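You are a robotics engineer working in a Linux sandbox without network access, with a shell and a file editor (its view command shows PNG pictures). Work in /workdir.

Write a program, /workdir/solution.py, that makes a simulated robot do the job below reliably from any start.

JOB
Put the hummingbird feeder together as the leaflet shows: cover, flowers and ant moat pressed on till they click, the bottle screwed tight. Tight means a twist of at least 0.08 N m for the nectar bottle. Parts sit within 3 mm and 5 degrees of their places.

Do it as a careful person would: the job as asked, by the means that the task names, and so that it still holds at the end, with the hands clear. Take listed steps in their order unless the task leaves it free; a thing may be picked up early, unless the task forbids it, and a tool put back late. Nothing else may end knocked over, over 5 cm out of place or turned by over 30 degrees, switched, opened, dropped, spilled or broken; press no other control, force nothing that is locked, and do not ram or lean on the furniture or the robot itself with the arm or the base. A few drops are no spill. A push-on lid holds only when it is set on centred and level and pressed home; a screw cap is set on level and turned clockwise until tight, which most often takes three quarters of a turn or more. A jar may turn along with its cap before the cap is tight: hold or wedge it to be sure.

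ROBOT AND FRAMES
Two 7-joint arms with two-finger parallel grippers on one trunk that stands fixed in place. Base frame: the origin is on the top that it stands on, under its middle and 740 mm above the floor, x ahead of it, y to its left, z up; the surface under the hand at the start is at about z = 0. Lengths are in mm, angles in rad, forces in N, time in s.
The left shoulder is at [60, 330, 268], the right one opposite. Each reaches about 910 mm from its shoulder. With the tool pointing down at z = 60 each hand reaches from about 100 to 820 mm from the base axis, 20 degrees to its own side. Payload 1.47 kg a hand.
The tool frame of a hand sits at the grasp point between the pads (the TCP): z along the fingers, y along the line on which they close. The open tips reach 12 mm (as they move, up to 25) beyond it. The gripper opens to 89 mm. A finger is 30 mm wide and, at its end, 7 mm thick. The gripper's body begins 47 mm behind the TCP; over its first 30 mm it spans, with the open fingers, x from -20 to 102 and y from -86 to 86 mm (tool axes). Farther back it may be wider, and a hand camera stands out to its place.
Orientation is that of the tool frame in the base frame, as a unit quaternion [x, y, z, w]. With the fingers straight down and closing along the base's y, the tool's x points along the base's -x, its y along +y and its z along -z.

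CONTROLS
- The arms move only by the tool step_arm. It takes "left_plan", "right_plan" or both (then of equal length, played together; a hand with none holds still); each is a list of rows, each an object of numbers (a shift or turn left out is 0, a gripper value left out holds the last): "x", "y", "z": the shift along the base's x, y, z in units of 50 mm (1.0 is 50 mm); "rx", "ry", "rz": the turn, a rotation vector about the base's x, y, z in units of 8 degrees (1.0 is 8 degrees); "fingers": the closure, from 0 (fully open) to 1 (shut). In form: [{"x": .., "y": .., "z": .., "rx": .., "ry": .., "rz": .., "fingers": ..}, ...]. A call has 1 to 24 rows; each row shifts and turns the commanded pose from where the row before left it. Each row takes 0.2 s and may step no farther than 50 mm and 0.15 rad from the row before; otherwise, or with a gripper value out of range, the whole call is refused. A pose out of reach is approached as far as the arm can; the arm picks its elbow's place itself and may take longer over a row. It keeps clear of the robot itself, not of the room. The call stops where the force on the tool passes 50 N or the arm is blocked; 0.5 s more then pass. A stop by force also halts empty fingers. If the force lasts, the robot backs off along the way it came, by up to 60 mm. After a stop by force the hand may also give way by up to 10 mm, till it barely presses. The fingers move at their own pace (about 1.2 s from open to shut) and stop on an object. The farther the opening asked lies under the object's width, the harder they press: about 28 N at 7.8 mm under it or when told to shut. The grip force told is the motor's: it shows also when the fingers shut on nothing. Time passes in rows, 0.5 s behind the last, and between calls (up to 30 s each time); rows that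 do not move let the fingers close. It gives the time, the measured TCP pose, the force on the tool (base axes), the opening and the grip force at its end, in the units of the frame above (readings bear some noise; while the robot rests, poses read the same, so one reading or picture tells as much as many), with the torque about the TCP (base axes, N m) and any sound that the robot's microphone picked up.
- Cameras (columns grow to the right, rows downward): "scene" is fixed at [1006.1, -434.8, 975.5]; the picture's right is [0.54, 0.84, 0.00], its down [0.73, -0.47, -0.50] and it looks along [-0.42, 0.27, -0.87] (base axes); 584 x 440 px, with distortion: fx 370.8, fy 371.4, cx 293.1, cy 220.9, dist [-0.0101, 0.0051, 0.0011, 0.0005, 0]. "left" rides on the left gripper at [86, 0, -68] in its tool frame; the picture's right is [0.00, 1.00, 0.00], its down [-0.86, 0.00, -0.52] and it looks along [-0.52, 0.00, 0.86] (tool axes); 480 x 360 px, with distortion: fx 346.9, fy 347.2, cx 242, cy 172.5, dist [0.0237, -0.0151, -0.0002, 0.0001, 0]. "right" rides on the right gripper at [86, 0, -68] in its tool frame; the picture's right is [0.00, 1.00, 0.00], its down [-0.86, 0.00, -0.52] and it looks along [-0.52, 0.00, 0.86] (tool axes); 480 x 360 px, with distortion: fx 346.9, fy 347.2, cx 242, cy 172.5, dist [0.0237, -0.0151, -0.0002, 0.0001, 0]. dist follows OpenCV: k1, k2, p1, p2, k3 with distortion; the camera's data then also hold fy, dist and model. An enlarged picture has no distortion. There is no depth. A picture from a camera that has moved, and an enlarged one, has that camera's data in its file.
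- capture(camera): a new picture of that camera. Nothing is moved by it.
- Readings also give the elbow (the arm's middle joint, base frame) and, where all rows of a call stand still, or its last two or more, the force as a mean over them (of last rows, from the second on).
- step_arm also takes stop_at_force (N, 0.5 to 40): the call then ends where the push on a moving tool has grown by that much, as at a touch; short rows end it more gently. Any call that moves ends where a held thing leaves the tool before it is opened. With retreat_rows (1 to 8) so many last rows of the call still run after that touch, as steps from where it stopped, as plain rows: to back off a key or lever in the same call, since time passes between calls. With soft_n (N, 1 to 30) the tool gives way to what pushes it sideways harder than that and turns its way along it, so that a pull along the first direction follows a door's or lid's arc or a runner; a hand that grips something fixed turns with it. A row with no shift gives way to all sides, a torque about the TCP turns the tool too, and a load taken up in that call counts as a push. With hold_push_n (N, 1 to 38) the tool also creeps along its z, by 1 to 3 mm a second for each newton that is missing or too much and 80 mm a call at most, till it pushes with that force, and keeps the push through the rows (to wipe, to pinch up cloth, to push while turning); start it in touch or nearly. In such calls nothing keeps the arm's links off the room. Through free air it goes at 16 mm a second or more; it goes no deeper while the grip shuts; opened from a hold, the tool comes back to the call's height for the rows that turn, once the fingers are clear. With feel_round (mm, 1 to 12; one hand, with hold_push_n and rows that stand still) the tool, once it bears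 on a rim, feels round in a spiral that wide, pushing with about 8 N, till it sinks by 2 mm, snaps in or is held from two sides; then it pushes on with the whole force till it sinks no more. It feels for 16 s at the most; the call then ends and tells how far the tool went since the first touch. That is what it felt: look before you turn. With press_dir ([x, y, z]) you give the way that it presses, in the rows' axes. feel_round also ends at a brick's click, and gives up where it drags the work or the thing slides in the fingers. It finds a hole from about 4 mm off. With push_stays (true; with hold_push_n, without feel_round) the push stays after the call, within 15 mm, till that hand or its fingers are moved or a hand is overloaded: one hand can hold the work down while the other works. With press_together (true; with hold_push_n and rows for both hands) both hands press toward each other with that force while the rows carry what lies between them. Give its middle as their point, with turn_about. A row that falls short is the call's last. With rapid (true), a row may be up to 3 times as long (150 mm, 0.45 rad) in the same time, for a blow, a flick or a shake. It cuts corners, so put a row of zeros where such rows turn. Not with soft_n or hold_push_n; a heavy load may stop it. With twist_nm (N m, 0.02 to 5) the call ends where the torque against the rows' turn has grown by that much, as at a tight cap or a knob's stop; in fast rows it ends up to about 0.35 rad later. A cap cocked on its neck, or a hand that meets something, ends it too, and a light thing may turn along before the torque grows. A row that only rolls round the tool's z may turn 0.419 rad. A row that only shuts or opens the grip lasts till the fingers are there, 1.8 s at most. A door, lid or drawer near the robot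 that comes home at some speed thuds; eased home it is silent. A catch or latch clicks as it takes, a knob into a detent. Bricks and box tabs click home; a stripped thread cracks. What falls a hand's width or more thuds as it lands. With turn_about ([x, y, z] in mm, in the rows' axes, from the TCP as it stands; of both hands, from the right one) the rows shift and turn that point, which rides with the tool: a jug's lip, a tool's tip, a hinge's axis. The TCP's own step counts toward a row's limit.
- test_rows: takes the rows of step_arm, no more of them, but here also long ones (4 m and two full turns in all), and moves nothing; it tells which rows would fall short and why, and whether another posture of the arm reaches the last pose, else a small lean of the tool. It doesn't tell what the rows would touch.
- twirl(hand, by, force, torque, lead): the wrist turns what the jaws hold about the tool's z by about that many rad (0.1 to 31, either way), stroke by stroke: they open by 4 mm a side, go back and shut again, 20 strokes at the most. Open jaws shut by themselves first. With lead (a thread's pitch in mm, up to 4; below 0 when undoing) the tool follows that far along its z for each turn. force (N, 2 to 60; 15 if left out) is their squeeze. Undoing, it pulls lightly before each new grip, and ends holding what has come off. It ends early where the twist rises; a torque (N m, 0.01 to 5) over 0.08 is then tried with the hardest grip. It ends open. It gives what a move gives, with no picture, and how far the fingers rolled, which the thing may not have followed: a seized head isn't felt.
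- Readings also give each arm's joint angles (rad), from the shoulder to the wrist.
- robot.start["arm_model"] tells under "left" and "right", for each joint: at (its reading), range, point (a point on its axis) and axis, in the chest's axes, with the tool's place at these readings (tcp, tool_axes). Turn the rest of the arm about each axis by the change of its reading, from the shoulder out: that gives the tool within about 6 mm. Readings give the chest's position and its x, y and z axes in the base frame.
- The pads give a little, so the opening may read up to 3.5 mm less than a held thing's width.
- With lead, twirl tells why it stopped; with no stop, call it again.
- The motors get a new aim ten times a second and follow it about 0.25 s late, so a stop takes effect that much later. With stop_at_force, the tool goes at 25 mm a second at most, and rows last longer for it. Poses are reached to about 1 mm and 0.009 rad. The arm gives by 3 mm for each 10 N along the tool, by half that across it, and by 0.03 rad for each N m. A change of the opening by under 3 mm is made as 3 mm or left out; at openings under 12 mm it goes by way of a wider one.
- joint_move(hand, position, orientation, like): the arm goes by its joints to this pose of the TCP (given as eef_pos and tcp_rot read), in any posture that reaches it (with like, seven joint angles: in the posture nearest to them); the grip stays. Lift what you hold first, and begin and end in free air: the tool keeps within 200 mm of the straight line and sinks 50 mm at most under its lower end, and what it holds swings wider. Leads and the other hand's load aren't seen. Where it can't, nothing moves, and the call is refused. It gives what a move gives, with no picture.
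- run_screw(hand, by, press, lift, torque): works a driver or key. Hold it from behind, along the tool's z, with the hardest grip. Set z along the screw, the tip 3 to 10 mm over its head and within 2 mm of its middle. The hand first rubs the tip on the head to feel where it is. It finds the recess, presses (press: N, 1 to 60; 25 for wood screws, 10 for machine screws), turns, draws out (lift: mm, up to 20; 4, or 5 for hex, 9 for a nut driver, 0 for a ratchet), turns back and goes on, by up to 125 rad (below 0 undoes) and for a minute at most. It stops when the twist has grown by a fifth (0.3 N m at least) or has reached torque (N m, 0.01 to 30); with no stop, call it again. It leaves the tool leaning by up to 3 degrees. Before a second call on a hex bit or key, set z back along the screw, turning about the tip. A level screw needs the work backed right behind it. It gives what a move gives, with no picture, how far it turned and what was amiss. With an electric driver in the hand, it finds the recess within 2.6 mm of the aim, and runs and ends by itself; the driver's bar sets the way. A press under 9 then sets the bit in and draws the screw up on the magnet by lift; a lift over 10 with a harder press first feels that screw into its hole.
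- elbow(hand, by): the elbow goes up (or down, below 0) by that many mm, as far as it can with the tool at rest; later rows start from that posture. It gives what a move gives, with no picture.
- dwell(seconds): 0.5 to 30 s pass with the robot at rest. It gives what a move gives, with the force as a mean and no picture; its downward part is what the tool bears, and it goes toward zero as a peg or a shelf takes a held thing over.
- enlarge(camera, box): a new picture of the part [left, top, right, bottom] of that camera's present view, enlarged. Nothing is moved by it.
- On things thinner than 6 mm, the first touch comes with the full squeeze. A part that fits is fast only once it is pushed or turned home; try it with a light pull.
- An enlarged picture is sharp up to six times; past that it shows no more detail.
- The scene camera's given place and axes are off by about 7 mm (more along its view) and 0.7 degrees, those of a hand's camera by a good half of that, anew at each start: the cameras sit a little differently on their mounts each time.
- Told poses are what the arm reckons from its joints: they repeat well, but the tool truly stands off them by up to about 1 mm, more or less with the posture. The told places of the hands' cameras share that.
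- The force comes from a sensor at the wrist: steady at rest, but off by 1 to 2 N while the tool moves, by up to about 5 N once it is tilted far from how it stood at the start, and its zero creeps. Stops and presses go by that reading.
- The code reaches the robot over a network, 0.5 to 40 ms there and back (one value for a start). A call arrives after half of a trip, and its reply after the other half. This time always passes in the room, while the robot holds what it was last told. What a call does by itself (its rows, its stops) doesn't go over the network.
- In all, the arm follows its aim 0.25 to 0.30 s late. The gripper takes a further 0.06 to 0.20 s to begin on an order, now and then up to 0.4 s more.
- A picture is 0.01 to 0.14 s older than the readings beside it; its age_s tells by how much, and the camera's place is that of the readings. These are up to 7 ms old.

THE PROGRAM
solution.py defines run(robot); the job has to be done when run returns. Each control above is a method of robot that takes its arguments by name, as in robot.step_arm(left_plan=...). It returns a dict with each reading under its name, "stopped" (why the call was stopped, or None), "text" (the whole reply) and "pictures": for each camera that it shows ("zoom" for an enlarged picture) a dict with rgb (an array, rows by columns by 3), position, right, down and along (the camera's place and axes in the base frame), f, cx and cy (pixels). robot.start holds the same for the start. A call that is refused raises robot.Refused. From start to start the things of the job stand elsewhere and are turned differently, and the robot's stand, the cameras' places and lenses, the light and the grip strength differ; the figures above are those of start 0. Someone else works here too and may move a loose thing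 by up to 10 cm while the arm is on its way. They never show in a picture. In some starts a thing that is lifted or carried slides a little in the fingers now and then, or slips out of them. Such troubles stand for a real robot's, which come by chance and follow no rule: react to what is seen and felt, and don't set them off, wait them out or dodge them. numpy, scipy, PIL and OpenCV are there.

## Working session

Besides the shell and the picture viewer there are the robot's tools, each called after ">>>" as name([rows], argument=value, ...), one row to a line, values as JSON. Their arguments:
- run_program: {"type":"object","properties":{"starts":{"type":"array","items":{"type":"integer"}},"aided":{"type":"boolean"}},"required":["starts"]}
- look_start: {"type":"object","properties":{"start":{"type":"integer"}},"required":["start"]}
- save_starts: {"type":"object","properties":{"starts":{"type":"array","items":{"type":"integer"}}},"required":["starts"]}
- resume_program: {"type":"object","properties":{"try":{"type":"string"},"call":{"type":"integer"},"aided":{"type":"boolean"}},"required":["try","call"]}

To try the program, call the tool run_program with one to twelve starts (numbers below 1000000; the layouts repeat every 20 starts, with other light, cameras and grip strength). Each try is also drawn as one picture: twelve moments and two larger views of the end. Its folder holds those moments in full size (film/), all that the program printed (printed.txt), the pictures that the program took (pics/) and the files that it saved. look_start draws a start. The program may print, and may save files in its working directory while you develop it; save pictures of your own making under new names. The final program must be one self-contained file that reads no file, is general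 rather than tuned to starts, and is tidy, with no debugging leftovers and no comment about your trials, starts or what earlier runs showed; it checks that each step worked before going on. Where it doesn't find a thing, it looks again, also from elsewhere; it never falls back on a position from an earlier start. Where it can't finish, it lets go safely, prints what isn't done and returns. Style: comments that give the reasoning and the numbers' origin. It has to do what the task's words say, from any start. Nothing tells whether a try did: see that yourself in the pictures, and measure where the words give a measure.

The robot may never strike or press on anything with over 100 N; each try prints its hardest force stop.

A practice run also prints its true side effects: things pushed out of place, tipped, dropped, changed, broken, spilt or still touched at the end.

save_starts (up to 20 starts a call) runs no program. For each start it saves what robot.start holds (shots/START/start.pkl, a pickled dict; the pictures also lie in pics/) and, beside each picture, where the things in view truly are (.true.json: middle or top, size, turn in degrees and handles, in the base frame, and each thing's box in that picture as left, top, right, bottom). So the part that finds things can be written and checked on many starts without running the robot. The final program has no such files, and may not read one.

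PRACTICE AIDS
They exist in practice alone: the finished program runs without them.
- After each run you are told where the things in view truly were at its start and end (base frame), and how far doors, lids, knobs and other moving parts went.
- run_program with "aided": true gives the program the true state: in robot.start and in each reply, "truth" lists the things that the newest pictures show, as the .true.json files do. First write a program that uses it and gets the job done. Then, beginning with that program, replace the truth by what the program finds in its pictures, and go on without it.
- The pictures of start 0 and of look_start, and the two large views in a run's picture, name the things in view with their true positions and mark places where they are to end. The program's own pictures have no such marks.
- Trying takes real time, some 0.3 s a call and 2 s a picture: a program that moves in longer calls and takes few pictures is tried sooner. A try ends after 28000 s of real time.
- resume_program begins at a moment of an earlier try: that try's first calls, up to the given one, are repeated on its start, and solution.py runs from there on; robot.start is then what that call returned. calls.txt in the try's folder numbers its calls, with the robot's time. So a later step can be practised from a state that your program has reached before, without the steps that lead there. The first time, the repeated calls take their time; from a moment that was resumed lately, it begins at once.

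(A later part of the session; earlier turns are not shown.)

```bash
cd /workdir && wc -l src/*.py && cat build.sh && cat src/10_base.py src/20_arm.py
```

```text
   81 src/10_base.py
  279 src/20_arm.py
  122 src/30_view.py
  106 src/32_shapes.py
   94 src/33_kinds.py
  125 src/34_fit.py
  212 src/36_find.py
  200 src/40_rig.py
  210 src/50_table.py
 1429 total
#!/bin/bash
# build.sh [extra.py ...]: solution.py = src/*.py + extras
cd /workdir && cat src/*.py "$@" > solution.py && python3 -m py_compile solution.py
"""Assembles the hummingbird feeder in the leaflet's order: ring, cover, flowers, bottle, moat.

Lengths are mm and angles rad. A pose is a pair (position, 3x3 rotation) in the base frame.
"""
from dataclasses import dataclass
from functools import cached_property

import cv2
import numpy as np
from scipy.spatial.transform import Rotation

X, Y, Z = np.eye(3)
HANDS = ('left', 'right')
DOWN = np.diag([-1.0, 1.0, -1.0])  # fingers down, closing along y, camera on the robot's side
OPEN = 89.0


class Failed(Exception):
    """A step did not work; it may be tried again."""


def vec(*values):
    return np.array(values, float)


def unit(v):
    return v / (np.linalg.norm(v, axis=-1, keepdims=True) + 1e-12)


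def length(v):
    return float(np.linalg.norm(v))


def turn(rotvec):
    return Rotation.from_rotvec(rotvec).as_matrix()


def turn_between(start, end):
    return Rotation.from_matrix(end @ start.T).as_rotvec()


def heading(angle):
    return vec(np.cos(angle), np.sin(angle), 0)


def azimuth(v):
    return float(np.arctan2(v[1], v[0]))


def angle_between(a, b):
    return float(np.arccos(np.clip(unit(a) @ unit(b), -1, 1)))


def swing(a, b):
    """The smallest rotation that takes direction a to direction b."""
    axis = np.cross(a, b)
    if length(axis) < 1e-9:
        axis = np.cross(a, X if abs(a[0]) < 0.9 else Y)
    return turn(unit(axis) * angle_between(a, b))


def around(count, start=0.0):
    return start + np.arange(count) * 2 * np.pi / count


def compose(a, b):
    return a[0] + a[1] @ b[0], a[1] @ b[1]


def invert(a):
    return -a[1].T @ a[0], a[1].T


def shifted(pose, by):
    return pose[0] + by, pose[1]


def tip_reach(width):
    """How far the finger tips stand beyond the TCP: they swing on 55 mm links, from 12 mm
    when open to 25 mm when nearly shut."""
    return np.sqrt(55.0 ** 2 - (width / 2 - 9.0) ** 2) - 30.0


# ---------------------------------------------------------------- arm model and path planning

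# The chain of robot.start["arm_model"] with all joints turned back to zero: joints 1, 3, 5, 7
# turn about their link's z, the others about y. The left arm counts the z joints backward.
SHOULDER = {'left': vec(60, 330, 268), 'right': vec(60, -330, 268)}
SENSE = {'left': vec(-1, 1, -1, 1, -1, 1, -1), 'right': np.ones(7)}
LINKS = np.array([[0, 0, 0], [0, 0, 0], [0, 0, 293], [52.5, 0, 0], [-77.5, 0, 342.5], [0, 0, 0],
                  [-76, 0, 97]])
FLANGE_TO_TCP = 149.8
# The joints' ranges less 0.1 rad. Joint 4 also stays bent: the arm does not stretch fully.
JOINT_LOW = vec(-2.95, -1.92, -2.95, 0.73, -2.95, -1.56, -2.95)
JOINT_HIGH = vec(2.95, 1.96, 2.95, 3.06, 2.95, 3.0, 2.95)
ELBOW_SWINGS = (0, 0.5, -0.5, 1.0, -1.0, 1.5, -1.5)

# Balls that fill the left arm's outline as the scene camera shows it: link, x, y, z, radius.
# The right arm is its mirror image.
ARM_BALLS = np.array([
    (0, 0, 0, -240, 62), (0, 0, 0, -170, 50), (0, 0, 0, -115, 50), (0, 0, 0, -60, 50),
    (0, 0, 10, 0, 55), (1, 0, -80, 0, 56), (1, 0, -76, 65, 53), (1, 0, -55, 125, 50),
    (1, 0, 0, 150, 48), (2, 0, 0, -90, 48), (2, 25, 0, -45, 48), (2, 52, -10, 0, 54),
    (3, 0, 76, 0, 54), (3, -35, 70, 45, 51), (3, -70, 55, 95, 47), (3, -77, 0, 115, 46),
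    (3, -77, 0, 170, 43), (4, 0, 0, -120, 43), (4, 0, 45, -70, 40), (4, 0, 58, 0, 47),
    (5, 0, -20, 0, 47), (5, -76, 0, -5, 49), (5, -76, 0, 45, 47), (5, -76, 0, 90, 45)], float)
ARM_LINK = ARM_BALLS[:, 0].astype(int)
# The robot's camera mast on the base origin: foot, bracket, backward-leaning tube and head.
MAST_BALLS = np.array(
    [(0, 0, 20, 50), (0, 0, 60, 44), (30, 0, 100, 34), (-30, 0, 100, 36), (-80, 0, 100, 36),
     (-130, 0, 800, 85)] + [(-10 - 0.254 * h, 0, 110 + h, 26) for h in range(0, 640, 35)], float)
NO_BALLS = np.zeros((0, 4))


def hand_balls(width):
    """Balls (x, y, z, radius) that fill the gripper and its camera, in the tool frame."""
    tip, half = tip_reach(width), width / 2
    balls = [(45, 0, -105, 16), (66, 0, -90, 14), (86, 0, -73, 23)]
    for side in (-1, 1):
        balls += [(0, 14 * side, -122, 40), (0, 18 * side, -84, 38),
                  (0, side * (38 + half * 0.6), tip - 70, 20), (0, side * (half + 20), tip - 46, 17)]
        for x in (-11.5, 0, 11.5):
            balls += [(x, side * (half + 3.5), tip - up, 3.7) for up in (3.7, 12, 22)]
        balls += [(0, side * (half + 7), tip - up, 8) for up in (16, 28)]
    return np.array(balls, float)


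def chain(hand, joints):
    """Origins and rotations of the seven links for a batch of joint vectors."""
    joints = np.atleast_2d(joints) * SENSE[hand]
    at = np.tile(SHOULDER[hand], (len(joints), 1))
    rot = np.tile(np.eye(3), (len(joints), 1, 1))
    origins, rotations = [], []
    for i in range(7):
        at = at + rot @ LINKS[i]
        c, s = np.cos(joints[:, i, None]), np.sin(joints[:, i, None])
        x, y, z = rot[..., 0], rot[..., 1], rot[..., 2]
        rot = np.stack([c * x - s * z, y, s * x + c * z] if i % 2 else
                       [c * x + s * y, c * y - s * x, z], -1)
        origins.append(at)
        rotations.append(rot)
    return np.stack(origins, 1), np.stack(rotations, 1)


def tool_of(origins, rotations):
    return origins[:, 6] + rotations[:, 6, :, 2] * FLANGE_TO_TCP, rotations[:, 6] * vec(-1, -1, 1)


def tool_at(hand, joints):
    position, rotation = tool_of(*chain(hand, joints))
    return position[0], rotation[0]


def arm_centres(hand, origins, rotations):
    offsets = ARM_BALLS[:, 1:4] * vec(1, np.sign(SHOULDER[hand][1]), 1)
    return origins[:, ARM_LINK] + np.einsum('nmij,mj->nmi', rotations[:, ARM_LINK], offsets)


def placed(balls, positions, rotations):
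    return positions[:, None] + np.einsum('nij,mj->nmi', rotations, balls[:, :3])


def robot_balls(hand, joints, width):
    links = chain(hand, joints)
    gripper = hand_balls(width)
    return np.vstack([np.c_[arm_centres(hand, *links)[0], ARM_BALLS[:, 4]],
                      np.c_[placed(gripper, *tool_of(*links))[0], gripper[:, 3]]])


def first_postures(hand, positions, rotations, swings, flips):
    """Closed-form postures that ignore the wrist's 76 mm offset; Newton steps finish them."""
    wrist = positions - rotations[:, :, 2] * (FLANGE_TO_TCP + 97) - SHOULDER[hand]
    far = np.clip(np.linalg.norm(wrist, axis=1), 170, 620)
    bend = 0.4 + np.arccos((far ** 2 - 297.7 ** 2 - 351.2 ** 2) / (2 * 297.7 * 351.2))
    out = 52.5 - 77.5 * np.cos(bend) + 342.5 * np.sin(bend)
    vx, vy = out * np.cos(swings), out * np.sin(swings)
    vz = 293 + 77.5 * np.sin(bend) + 342.5 * np.cos(bend)
    lean = np.arccos(np.clip(wrist[:, 2] / np.hypot(vx, vz), -0.95, 0.95)) - np.arctan2(vx, vz)
    joints = np.zeros((len(wrist), 7))
    joints[:, 0] = (np.arctan2(wrist[:, 1], wrist[:, 0])
                    - np.arctan2(vy, np.cos(lean) * vx + np.sin(lean) * vz))
    joints[:, 1], joints[:, 2], joints[:, 3] = lean, swings, bend
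    rest = chain(hand, joints * SENSE[hand])[1][:, 3].transpose(0, 2, 1) @ (rotations * vec(-1, -1, 1))
    joints[:, 4] = np.arctan2(flips * rest[:, 1, 2], flips * rest[:, 0, 2])
    joints[:, 5] = flips * np.arccos(np.clip(rest[:, 2, 2], -1, 1))
    joints[:, 6] = np.arctan2(flips * rest[:, 2, 1], -flips * rest[:, 2, 0])
    return joints * SENSE[hand]


def solve_joints(hand, positions, rotations, joints):
    """Damped Newton steps with joint 3, the elbow's swing, held. Also says which rows arrived."""
    joints, moving = joints.copy(), [0, 1, 3, 4, 5, 6]
    arrived, todo = np.zeros(len(joints), bool), np.arange(len(joints))
    for _ in range(25):
        origins, links = chain(hand, joints[todo])
        at, rot = tool_of(origins, links)
        error = np.c_[(positions[todo] - at) / 300, 0.5 * np.cross(rot, rotations[todo], axis=1).sum(2)]
        done = (np.abs(error).max(1) < 2e-4) & ((rot * rotations[todo]).sum((1, 2)) > 2.9)
        arrived[todo[done]] = True
        axes = np.stack([links[:, i, :, 2 - i % 2] * SENSE[hand][i] for i in moving], 1)
        slope = np.concatenate([np.cross(axes, at[:, None] - origins[:, moving]) / 300, axes], 2)
        step = np.linalg.solve(slope @ slope.transpose(0, 2, 1) + 1e-3 * np.eye(6),
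                               slope @ error[..., None])[..., 0]
        step *= np.minimum(1, 0.4 / (np.abs(step).max(1, keepdims=True) + 1e-9))
        todo, step = todo[~done], step[~done]
        if not len(todo):
            break
        joints[np.ix_(todo, moving)] += step
    joints = (joints + np.pi) % (2 * np.pi) - np.pi
    return joints, arrived & (joints > JOINT_LOW).all(1) & (joints < JOINT_HIGH).all(1)


def ball_gaps(centres, radii, others):
    """Least gap of each row of balls to a fixed set of balls."""
    squares = ((centres ** 2).sum(-1)[..., None] - 2 * centres @ others[:, :3].T
               + (others[:, :3] ** 2).sum(-1))
    return ((np.sqrt(np.maximum(squares, 0)) - others[:, 3]).min(-1) - radii).min(-1)


class Space:
    """What one arm must keep clear of, with its present opening and load.

    Things on the table are upright columns (x, y, radius, top). Walls are not measured: the arm
    stays inside a fence drawn round the places that are known to be free."""

    FENCE_WAYS = np.array([heading(a) for a in around(16)])

    def __init__(self, hand, width, columns, fixed, free_discs, load=NO_BALLS):
        self.hand, self.columns, self.fixed = hand, columns, fixed
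        self.gripper = np.vstack([hand_balls(width), load])
        self.fence = (free_discs[:, :2] @ self.FENCE_WAYS[:, :2].T + free_discs[:, 2:]).max(0)

    def room_gaps(self, centres, radii):
        gaps = np.minimum(centres[..., 2], (self.fence - centres @ self.FENCE_WAYS.T).min(-1)) - radii
        for tall in (False, True):
            columns = self.columns[(self.columns[:, 3] > 70) == tall].astype('f4')
            low = centres[..., 2] - radii < columns[:, 3].max(initial=-99) + 40
            if len(columns) and low.any():
                at = centres[low].astype('f4')
                beside = np.hypot(at[:, :1] - columns[:, 0], at[:, 1:2] - columns[:, 1]) - columns[:, 2]
                above = at[:, 2:] - columns[:, 3]
                near = np.where((beside > 0) & (above > 0), np.hypot(beside, above),
                                np.maximum(beside, above)).min(1)
                gaps[low] = np.minimum(gaps[low], near - np.broadcast_to(radii, low.shape)[low])
        return gaps.min(-1)

    def tool_gaps(self, positions, rotations):
        centres, radii = placed(self.gripper, positions, rotations), self.gripper[:, 3]
        return np.minimum(self.room_gaps(centres, radii), ball_gaps(centres, radii, self.fixed) - 8)

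    def arm_gaps(self, joints):
        """The links' gap to the room and to the robot itself, less 8 mm for the rough model."""
        links = chain(self.hand, joints)
        centres, radii = arm_centres(self.hand, *links), ARM_BALLS[:, 4]
        gaps = np.minimum(self.room_gaps(centres[:, ARM_LINK > 1], radii[ARM_LINK > 1]),
                          ball_gaps(centres[:, ARM_LINK > 0], radii[ARM_LINK > 0], self.fixed))
        outer = np.concatenate([centres[:, ARM_LINK > 3], placed(self.gripper, *tool_of(*links))], 1)
        sizes = np.r_[radii[ARM_LINK > 3], self.gripper[:, 3]]
        for pick, own in ((slice(None), ARM_LINK < 2), (slice(-len(self.gripper), None), ARM_LINK == 3)):
            apart = np.linalg.norm(outer[:, pick, None] - centres[:, None, own], axis=-1) - radii[own]
            gaps = np.minimum(gaps, (apart.min(-1) - sizes[pick]).min(-1))
        return gaps - 8

    def gaps(self, joints):
        return np.minimum(self.arm_gaps(joints), self.tool_gaps(*tool_of(*chain(self.hand, joints))))

    def postures(self, ways, now=None, least_gap=0.0):
        """For ways (equally long lists of poses, gone through in straight lines) the cost and the
        first joint vector of the best posture of each; the cost is infinite where none is clear.
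        The cost favours room to spare, a raised elbow, joints off their ends and little travel."""
        positions = np.array([[pose[0] for pose in way] for way in ways])
        rotations = np.array([[pose[1] for pose in way] for way in ways])
        count, stops = positions.shape[:2]
        costs, best = np.full(count, np.inf), np.zeros((count, 7))
        room = self.tool_gaps(positions.reshape(-1, 3), rotations.reshape(-1, 3, 3)).reshape(count, stops)
        wrists = positions - rotations[..., 2] * (FLANGE_TO_TCP + 97) - SHOULDER[self.hand]
        usable = (room.min(1) >= least_gap) & (np.linalg.norm(wrists, axis=-1).max(1) < 720)
        way, swings, flips = (grid.ravel() for grid in np.meshgrid(np.flatnonzero(usable), ELBOW_SWINGS,
                                                                  (1.0, -1.0), indexing='ij'))
        if not len(way):
            return costs, best
        first = joints = first_postures(self.hand, positions[way, 0], rotations[way, 0], swings, flips)
        cost = 0.5 * swings ** 2 + 0.6 * (flips < 0) + 0.12 * np.clip(8 - room[way].min(1), 0, None)
        for stop in range(stops):
            reached, good = solve_joints(self.hand, positions[way, stop], rotations[way, stop], joints)
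            if stop:
                good &= np.abs(reached - joints).max(1) < 1.0
            way, cost, joints = way[good], cost[good], reached[good]
            first = first[good] if stop else joints
            if not len(way):
                return costs, best
            gaps = self.arm_gaps(joints)
            spare = np.minimum(joints - JOINT_LOW, JOINT_HIGH - joints).min(1)
            strain = 0.05 * np.clip(25 - gaps, 0, None) + 4 * np.clip(0.25 - spare, 0, None)
            cost = cost + np.where(gaps > 0, strain / stops, np.inf)
        if now is not None:
            travel = np.abs(first - now)
            cost = cost + 0.2 * travel.max(1) + 0.05 * travel.sum(1)
        for i in np.argsort(-cost):
            costs[way[i]], best[way[i]] = cost[i], first[i]
        return costs, best

    def path(self, start, goal):
        """Joint vectors whose straight joint-space legs are clear, or None."""
        at_ends = self.gaps(np.array([start, goal]))

        def clear(a, b):
            steps = np.linspace(a, b, int(np.abs(b - a) @ vec(30, 30, 20, 20, 12, 12, 6)) + 3)
            # 12 mm to spare, except right beside an end that itself has less.
            wanted = np.minimum.reduce([np.full(len(steps), 12.0)] + [
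                gap - 3 + 20 * np.abs(steps - end).max(1) for gap, end in zip(at_ends, (start, goal))])
            return bool((self.gaps(steps) >= wanted).all())

        def raised(joints, by):
            position, rotation = tool_at(self.hand, joints)
            higher, good = solve_joints(self.hand, (position + by * Z)[None], rotation[None], joints[None])
            return [higher[0]] if good[0] else []

        def shortened(nodes):
            legs, i = [], 0
            while i < len(nodes) - 1:
                i = next((j for j in range(len(nodes) - 1, i, -1) if clear(nodes[i], nodes[j])), None)
                if i is None:
                    return None
                legs.append(nodes[i])
            return legs

        for by in (40, 110, 220):
            legs = shortened([start] + raised(start, by) + raised((start + goal) / 2, by)
                             + raised(goal, by) + [goal])
            if legs:
                return legs
        return self.grown_path(start, goal, clear, shortened)

    def grown_path(self, start, goal, clear, shortened):
        """Grows a tree from each end toward random postures till the two meet."""
        random = np.random.default_rng(0)
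        trees = [[start], [goal]], [[None], [None]]
        low = np.maximum(np.minimum(start, goal) - 0.9, JOINT_LOW)
        high = np.minimum(np.maximum(start, goal) + 0.9, JOINT_HIGH)
        for round_ in range(600):
            aim, side = random.uniform(low, high), round_ % 2
            for joining in (False, True):
                nodes, parents = trees[0][side ^ joining], trees[1][side ^ joining]
                near = int(np.argmin(np.linalg.norm(np.array(nodes) - aim, axis=1)))
                if not joining:
                    aim = nodes[near] + unit(aim - nodes[near]) * min(0.7, length(aim - nodes[near]))
                if not clear(nodes[near], aim):
                    break
                nodes.append(aim)
                parents.append(near)
            else:
                halves = [], []
                for half, nodes, parents in zip(halves, *trees):
                    i = len(nodes) - 1
                    while i is not None:
                        half.append(nodes[i])
                        i = parents[i]
                return shortened(halves[0][::-1] + halves[1][1:])
        return None
```

```bash
cd /workdir && cat src/30_view.py src/32_shapes.py src/33_kinds.py
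```

```text
# ---------------------------------------------------------------- pictures

# A hand camera's nominal place and axes (right, down, along) in its tool frame.
CAMERA_MOUNT = vec(86.6, 0, -67.5), turn(-0.5437 * Y) @ turn(np.pi / 2 * Z)
NO_CORRECTION = np.zeros(3), np.eye(3)


def told_pose(picture):
    axes = np.c_[picture['right'], picture['down'], picture['along']]
    return np.array(picture['position'], float), Rotation.from_matrix(axes).as_matrix()


def outline_of(pixels):
    """Indices of the convex hull's corners, clockwise on the screen."""
    return cv2.convexHull(pixels.astype('f4'), returnPoints=False)[:, 0]


def fill(mask, pixels):
    cv2.fillConvexPoly(mask, np.round(np.clip(pixels[outline_of(pixels)], -3e4, 3e4)).astype('i4'), 1)


class View:
    """One picture of a hand's camera, freed of distortion, with the robot as it stood."""

    def __init__(self, picture, hand, correction, balls, mount, width):
        self.hand, self.balls, self.width = hand, balls, width
        self.told = told_pose(picture)
        self.tool = compose(self.told, invert(mount))
        self.at, self.axes = compose(self.told, correction)
        self.focal = vec(picture['f'], picture.get('fy', picture['f']))
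        self.middle = vec(picture['cx'], picture['cy'])
        self.rgb = np.asarray(picture['rgb'], 'u1')
        self.size = np.array(self.rgb.shape[1::-1])
        if np.any(picture.get('dist', 0)):
            maps = cv2.initUndistortRectifyMap(self.lens(), np.array(picture['dist'], float), None,
                                               self.lens(), tuple(self.size), cv2.CV_32FC1)
            self.rgb = cv2.remap(self.rgb, *maps, cv2.INTER_CUBIC, borderMode=cv2.BORDER_REPLICATE)

    def lens(self):
        return np.vstack([np.c_[np.diag(self.focal), self.middle], Z])

    def depth(self, points):
        return (points - self.at) @ self.axes[:, 2]

    def project(self, points):
        local = (points - self.at) @ self.axes
        return local[..., :2] / np.maximum(local[..., 2:], 5) * self.focal + self.middle

    def rays(self, pixels):
        flat = (np.asarray(pixels) - self.middle) / self.focal
        return np.concatenate([flat, np.ones(flat.shape[:-1] + (1,))], -1) @ self.axes.T

    def ground(self, pixels, height):
        rays = self.rays(pixels)
        return self.at + rays * (height - self.at[2]) / np.minimum(rays[..., 2:], -0.02)

    def pixels_per_mm(self, point):
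        return self.focal[0] / max(self.depth(point), 20)

    def sample(self, image, pixels):
        pixels = pixels.astype('f4')
        return cv2.remap(image, pixels[..., 0], pixels[..., 1], cv2.INTER_LINEAR, borderMode=cv2.BORDER_REPLICATE)

    def shows(self, points, margin=3):
        """Whether points lie in the picture and off the robot."""
        pixels = self.project(points)
        inside = ((pixels >= margin) & (pixels < self.size - 1 - margin)).all(-1)
        column, row = np.moveaxis(np.where(inside[..., None], np.round(pixels), 0).astype(int), -1, 0)
        return inside & (self.robot_mask[row, column] == 0)

    @cached_property
    def robot_mask(self):
        """Where the robot may be. The camera's own fingers are drawn exactly, the rest as balls."""
        mask = np.zeros(self.rgb.shape[:2], 'u1')
        for piece in fingers_shape(self.width).pieces:
            fill(mask, self.project(self.tool[0] + piece @ self.tool[1].T))
        grow = 2 * int(0.7 * self.pixels_per_mm(self.tool[0])) + 3
        mask = cv2.dilate(mask, np.ones((grow, grow), 'u1'))
        balls = [MAST_BALLS] + [self.balls[hand][:8 if hand == self.hand else None] for hand in HANDS]
        for *centre, radius in np.vstack(balls):
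            if self.depth(centre) > radius + 10:
                ring = circle(radius, 0, 12) @ swing(Z, centre - self.at).T
                fill(mask, self.project(centre + ring))
        return mask

    @cached_property
    def logs(self):
        """Log colours, in which a colour cast is a mere offset. The 12 tames the grain in the dark."""
        return np.log(cv2.GaussianBlur(self.rgb.astype('f4'), (0, 0), 0.8) + 12)

    @cached_property
    def tints(self):
        """Magenta against green, and green against blue, both zero on the grey that prevails."""
        red, green, blue = np.moveaxis(self.logs, -1, 0)
        tints = np.dstack([red + blue - 2 * green, green - blue])
        grey = (np.abs(tints) < (0.2, 0.35)).all(-1) & (green > np.log(60))
        return tints - (np.median(tints[grey], axis=0) if grey.sum() > 500 else 0)

    def colour(self, name):
        """How much each pixel looks like a colour, from 0 to 1. The divisors are what the palest,
        gleaming spots of a thing of that colour still reach."""
        magenta, yellow = np.moveaxis(self.tints, -1, 0)
        light = self.logs.max(-1)
        dark = np.percentile(light, 80) - light
        return np.clip({
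            'dark': lambda: dark / 3,
            'red': lambda: magenta / 0.6,
            'yellow': lambda: (np.minimum(-magenta, yellow) - 0.1) / 0.45,
            'pink': lambda: magenta / 0.12 * (magenta < 0.7) * (yellow > -0.2) * (dark < 1),
            'wood': lambda: (magenta + 2 * yellow - 0.1) / 0.3 * (magenta < 0.1),
            'grey': lambda: (np.abs(magenta) < 0.12) * (np.abs(yellow) < 0.2) * 1.0,
        }[name](), 0, 1).astype('f4')

    def hide(self, shape, pose):
        """Takes what a thing covers out of the picture, so that what is behind it can be fitted."""
        for piece in () if shape.window else shape.solids:
            middle = piece.mean(0)
            wider = piece + 1.5 * unit(piece - middle)
            fill(self.robot_mask, self.project(pose[0] + wider @ pose[1].T))
        return self


# ---------------------------------------------------------------- the parts' shapes

def circle(radius, z, count=48):
    angles = around(count)
    return np.c_[radius * np.cos(angles), radius * np.sin(angles), np.full(count, float(z))]


def lathe(profile, count=48):
    """The corner points of a convex body of revolution, from (radius, height) pairs."""
    return np.vstack([circle(radius, z, count) for radius, z in profile])


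def slab(half_width, y_range, end, corner):
    """A finger's plate: 45 mm long up to its end, where the corners are rounded."""
    rim = [(half_width - corner * (1 - np.cos(a)), end - corner * (1 - np.sin(a)))
           for a in np.linspace(0, np.pi / 2, 4)] + [(half_width, end - 45)]
    return np.array([(side * x, y, z) for x, z in rim for side in (-1, 1) for y in y_range])


def plank(start, end):
    """A length of the drying board, which is 70 mm wide and 12 mm thick."""
    return np.array([(x, y, z) for x in (start, end) for y in (-35, 35) for z in (0, 12)], float)


class Shape:
    """A thing as convex pieces, in a frame at its foot with z up as it sits in the feeder.

    Holes are dark discs that face up, each with the pieces that can hide it. Stripes are thin red
    circles. Through the window one sees what is behind. Wires take room, but hardly show."""

    def __init__(self, colour, pieces, holes=(), stripes=(), window=(), wires=()):
        self.colour, self.pieces, self.holes, self.stripes = colour, pieces, holes, stripes
        self.window, self.solids = window, pieces + list(wires)
        self.points = np.vstack(self.solids)
        self.centre = Z * (self.points[:, 2].min() + self.points[:, 2].max()) / 2
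        self.size = 2 * np.linalg.norm(self.points - self.centre, axis=1).max()

    def middle(self, pose):
        return pose[0] + pose[1] @ self.centre

    def lowest(self, pose):
        return float(pose[0][2] + (self.points @ pose[1][2]).min())

    def standing(self, rotation, at, floor=0.0):
        """The pose with this rotation whose middle is over a place and that touches the floor."""
        pose = at - rotation @ self.centre, rotation
        return shifted(pose, (floor - self.lowest(pose)) * Z)

    def columns(self, pose):
        """Upright columns (x, y, radius, top) that hold the shape: a row of them for each piece."""
        columns = []
        for piece in self.solids:
            points = pose[0] + piece @ pose[1].T
            middle, (long, wide), angle = cv2.minAreaRect(points[:, :2].astype('f4'))
            along = heading(np.radians(angle + 90 * (wide > long)))[:2]
            half, radius = abs(long - wide) / 2, min(long, wide) / 2
            columns += [(*(middle + along * step), radius, points[:, 2].max())
                        for step in np.linspace(-half, half, 1 + round(4 * half / max(radius, 4)))]
        return np.array(columns)

    @cached_property
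    def balls(self):
        """Small balls spread over the outline, to stand for the thing while it is carried."""
        radius, chosen = 1 + self.size / 30, [self.points[0]]
        apart = np.linalg.norm(self.points - chosen[0], axis=1)
        while apart.max() > 4.5 * radius:
            chosen.append(self.points[apart.argmax()])
            apart = np.minimum(apart, np.linalg.norm(self.points - chosen[-1], axis=1))
        chosen = np.array(chosen)
        return np.c_[chosen - radius * unit(chosen - self.centre), np.full(len(chosen), radius)]


def fingers_shape(width):
    """Both fingers in the tool frame: rubber pad, steel plate and the block behind it."""
    tip, half = tip_reach(width), width / 2
    return Shape('dark', [piece * vec(1, side, 1) for side in (-1, 1) for piece in (
        slab(14.6, (half, half + 1.9), tip - 0.7, 2.6), slab(15.8, (half + 1.9, half + 7), tip + 0.3, 3.3),
        slab(7.1, (half + 7, half + 14.4), tip - 9.2, 2))])


# All sizes were measured by fitting these shapes to close-ups from many sides.
PORTS = [42.9 * heading(a) for a in around(4)]
PETALS = [8.4 * heading(a) for a in around(5)]
BASIN = Shape('red', [lathe([(49, 0), (64.3, 14), (64.3, 18.4)]), lathe([(58.85, 18), (58.85, 38.4)])])
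RING = Shape('dark', [lathe([(87.6, 9.2), (90, 11.5), (90, 15.9), (87.6, 18.2)], 72),
                      lathe([(64.5, 0), (64.5, 11)])], window=[circle(83.2, 13.7)])
COVER = Shape('red', [lathe([(63.05, 0), (63.05, 13)]), lathe([(19, 13), (19, 30)], 24)]
              + [port + lathe([(9.5, 13), (9.5, 24)], 16) for port in PORTS],
              holes=[(circle(13.95, 28.55), ())] + [(port + circle(4.8, 22.9, 24), (1,)) for port in PORTS])
FLOWER = Shape('yellow', [lathe([(3.9, 0), (4.65, 1), (4.65, 9)], 16),
                          lathe([(7.25, 11), (7.25, 21.3), (5, 24.7)], 20)]
               + [petal + lathe([(7.05, 9.1), (7.05, 11.1)], 24) for petal in PETALS],
               holes=[(circle(1.78, 24.7, 16), ())])
BOTTLE = Shape('pink', [lathe([(13.75, 0), (13.75, 20)], 24),
                        lathe([(13.75, 20), (27, 40), (27, 101), (20, 106.5)]),
                        lathe([(20, 106.5), (20, 118.8), (19, 120)], 32)],
               stripes=[circle(27.1, z) for z in (55.2, 70.2, 85.2)])
MOAT = Shape('red', [lathe([(23.9, 0), (23.9, 15.8)]), lathe([(26.95, 15.8), (26.95, 35.9)])],
             wires=[lathe([(10, 36), (10, 50), (4, 56)], 12)])
SOCKETS = [x * X for x in (-46, 16, 78, 140)]
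BOARD = Shape('wood', [plank(-172.5, 172.5), plank(-172.5, -156), plank(156, 172.5),
                       lathe([(9, 12), (9, 55)], 16) - 129 * X]
              + [socket + lathe([(11, 12), (11, 24)], 16) for socket in SOCKETS],
              holes=[(socket + circle(4.8, 23, 16), ()) for socket in SOCKETS])


# ---------------------------------------------------------------- what is known of each kind of part

@dataclass
class Grip:
    """A way to hold a part: tool poses in the part's frame that differ by a turn about its axis."""
    poses: list
    width: float  # what the jaws read on the part
    opening: float  # to come and go with
    cost: float
    seats: bool = True  # whether the part can be put into the feeder so


def side_grips(width, opening, low, tilts, radius=0.0, deeper=0.0, cost=0.0, seats=True):
    """Jaws that close square to the part's axis, at a radius from it, with the fingers' lowest
    corner at height low. A tilt above zero leans the fingers so that the camera is underneath."""
    grips = []
    for tilt in tilts:
        along = np.sin(tilt) * X - np.cos(tilt) * Z
        # The more the fingers lean, the nearer to the axis their lowest corner has to come.
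        short = max(15 * (1 - abs(tilt) / 0.7), -4)
        tips = vec(np.sign(tilt) * (15 * np.cos(tilt) - short), radius, low + 15 * abs(np.sin(tilt)))
        pose = tips + (deeper - tip_reach(width)) * along, np.c_[np.cross(Y, along), Y, along]
        poses = [compose((np.zeros(3), turn(yaw * Z)), pose) for yaw in around(24)]
        grips.append(Grip(poses, width, opening, cost + 1.5 * abs(tilt), seats))
    return grips


def petal_grips():
    """Jaws across a flower's two side petals. They pass outside all of it, so the fingers may come
    from any side of that line: straight down on it as it lies, or aslant to turn it over."""
    grips = []
    for angle, cost in ((1.53, 0.0), (0.72, 1.0), (2.16, 1.0)):
        along = vec(-np.sin(angle), 0, -np.cos(angle))
        at = vec(2.6, 0, 10.1) + (5 - tip_reach(29.3)) * along
        grips += [Grip([(at, np.c_[np.cross(side, along), side, along])], 29.3, 41, cost, False) for side in (Y, -Y)]
    return grips


def leaning(tilt, yaws):
    """Rotations that tip a part over by tilt, its x axis upward, toward each of the yaws."""
    return [turn(yaw * Z) @ turn(-tilt * Y) for yaw in yaws]


def both_ways(*tilts):
    return [side * tilt for tilt in tilts for side in (1, -1)]


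@dataclass(eq=False)
class Kind:
    name: str
    shape: Shape
    pattern: list  # how it looks from above, as bands for TopView.places
    rests: list  # for each way in which it can lie, its rotations at several yaws
    grips: list = ()
    lay: tuple = (0.0,)  # the tilts at which it can be set down, the handiest first
    seat: float = 0.0  # the height of its foot in the finished feeder
    entry: float = 0.0  # how far above its seat it first meets the feeder
    loose: float = 0.0  # how far above its seat it stops till it is pressed or screwed
    tamp: tuple = ()  # the opening and the height at which the finger tips can bear on its top
    snags: list = ()  # columns on it that the fingers must miss
    half: float = 0.0  # half the length of its pattern's middle line
    tries: int = 3  # how many of the best-covering yaws are worth a fit
    enough: float = 0.55  # the share of its contour that shows that it is there


UPRIGHT = [[np.eye(3)]]
DISC = [('red', 0, 55, 1), ('red', 70, 82, -1)]
KINDS = {kind.name: kind for kind in (
    # Seen from above, only the dark hole in its middle tells the cover from the basin.
    Kind('basin', BASIN, DISC + [('dark', 0, 11, -0.3)], UPRIGHT,
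         side_grips(5.5, 22, 23, [0] + both_ways(0.35, 0.6), radius=57.5)),
    Kind('ring', RING, [('dark', 80, 91, 1), ('dark', 100, 112, -1), ('dark', 20, 50, -1)], UPRIGHT,
         side_grips(8, 19, 7, [0] + both_ways(0.35, 0.6), radius=86.5), seat=18.4, entry=20,
         snags=[(*r * heading(a)[:2], 3, 16) for a in around(6) for r in (68, 74, 80)]),
    Kind('cover', COVER, DISC, [leaning(0, around(24)[:6])],
         side_grips(38.8, 50, 15, [0] + both_ways(0.4, 0.7, 1.0)), seat=30, entry=8.5, loose=2.3,
         tamp=(26, 30), tries=6, snags=[(*port[:2], 9.5, 24) for port in PORTS]),
    # A flower stands on its stem, or lies on two petals and its stem (41 degrees) or bud (124).
    Kind('flower', FLOWER, [('yellow', 0, 11, 1), ('yellow', 20, 30, -0.7)],
         [leaning(0, around(15)[:3]), leaning(0.72, around(16)), leaning(2.16, around(16))],
         side_grips(13.8, 25, 13.2, [0] + both_ways(0.25, 0.5, 0.75))
         + side_grips(13.8, 21, 16, [0] + both_ways(0.5), cost=1) + petal_grips(),
         lay=(0, 0.9, 2.16), seat=45, entry=9, loose=1.5, tamp=(0, 24.7)),
    # The bottle goes in only with the camera on the neck's side, where it sees neck and boss.
    Kind('bottle', BOTTLE, [('pink', 0, 22, 1), ('pink', 36, 46, -1)], [leaning(np.pi / 2, around(20))],
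         side_grips(53.6, 72, 52, (0.8, 1.05), deeper=10)
         + side_grips(53.6, 72, 52, both_ways(np.pi / 2, 1.2, 1.95, 2.3), deeper=10, seats=False),
         lay=(np.pi / 2,), seat=44.5, entry=15.5, loose=8.5, half=25, tries=5, enough=0.5),
    Kind('moat', MOAT, [('red', 0, 24, 1), ('red', 36, 48, -1)], UPRIGHT + [leaning(np.pi / 2, around(12))],
         side_grips(54.5, 70, 17, [0] + both_ways(0.4, 0.8)), seat=152, entry=12.5, loose=3, tamp=(44, 35.9)),
    Kind('board', BOARD, [('wood', 0, 32, 1), ('wood', 42, 56, -1)], UPRIGHT, half=137, enough=0.4),
)}
```

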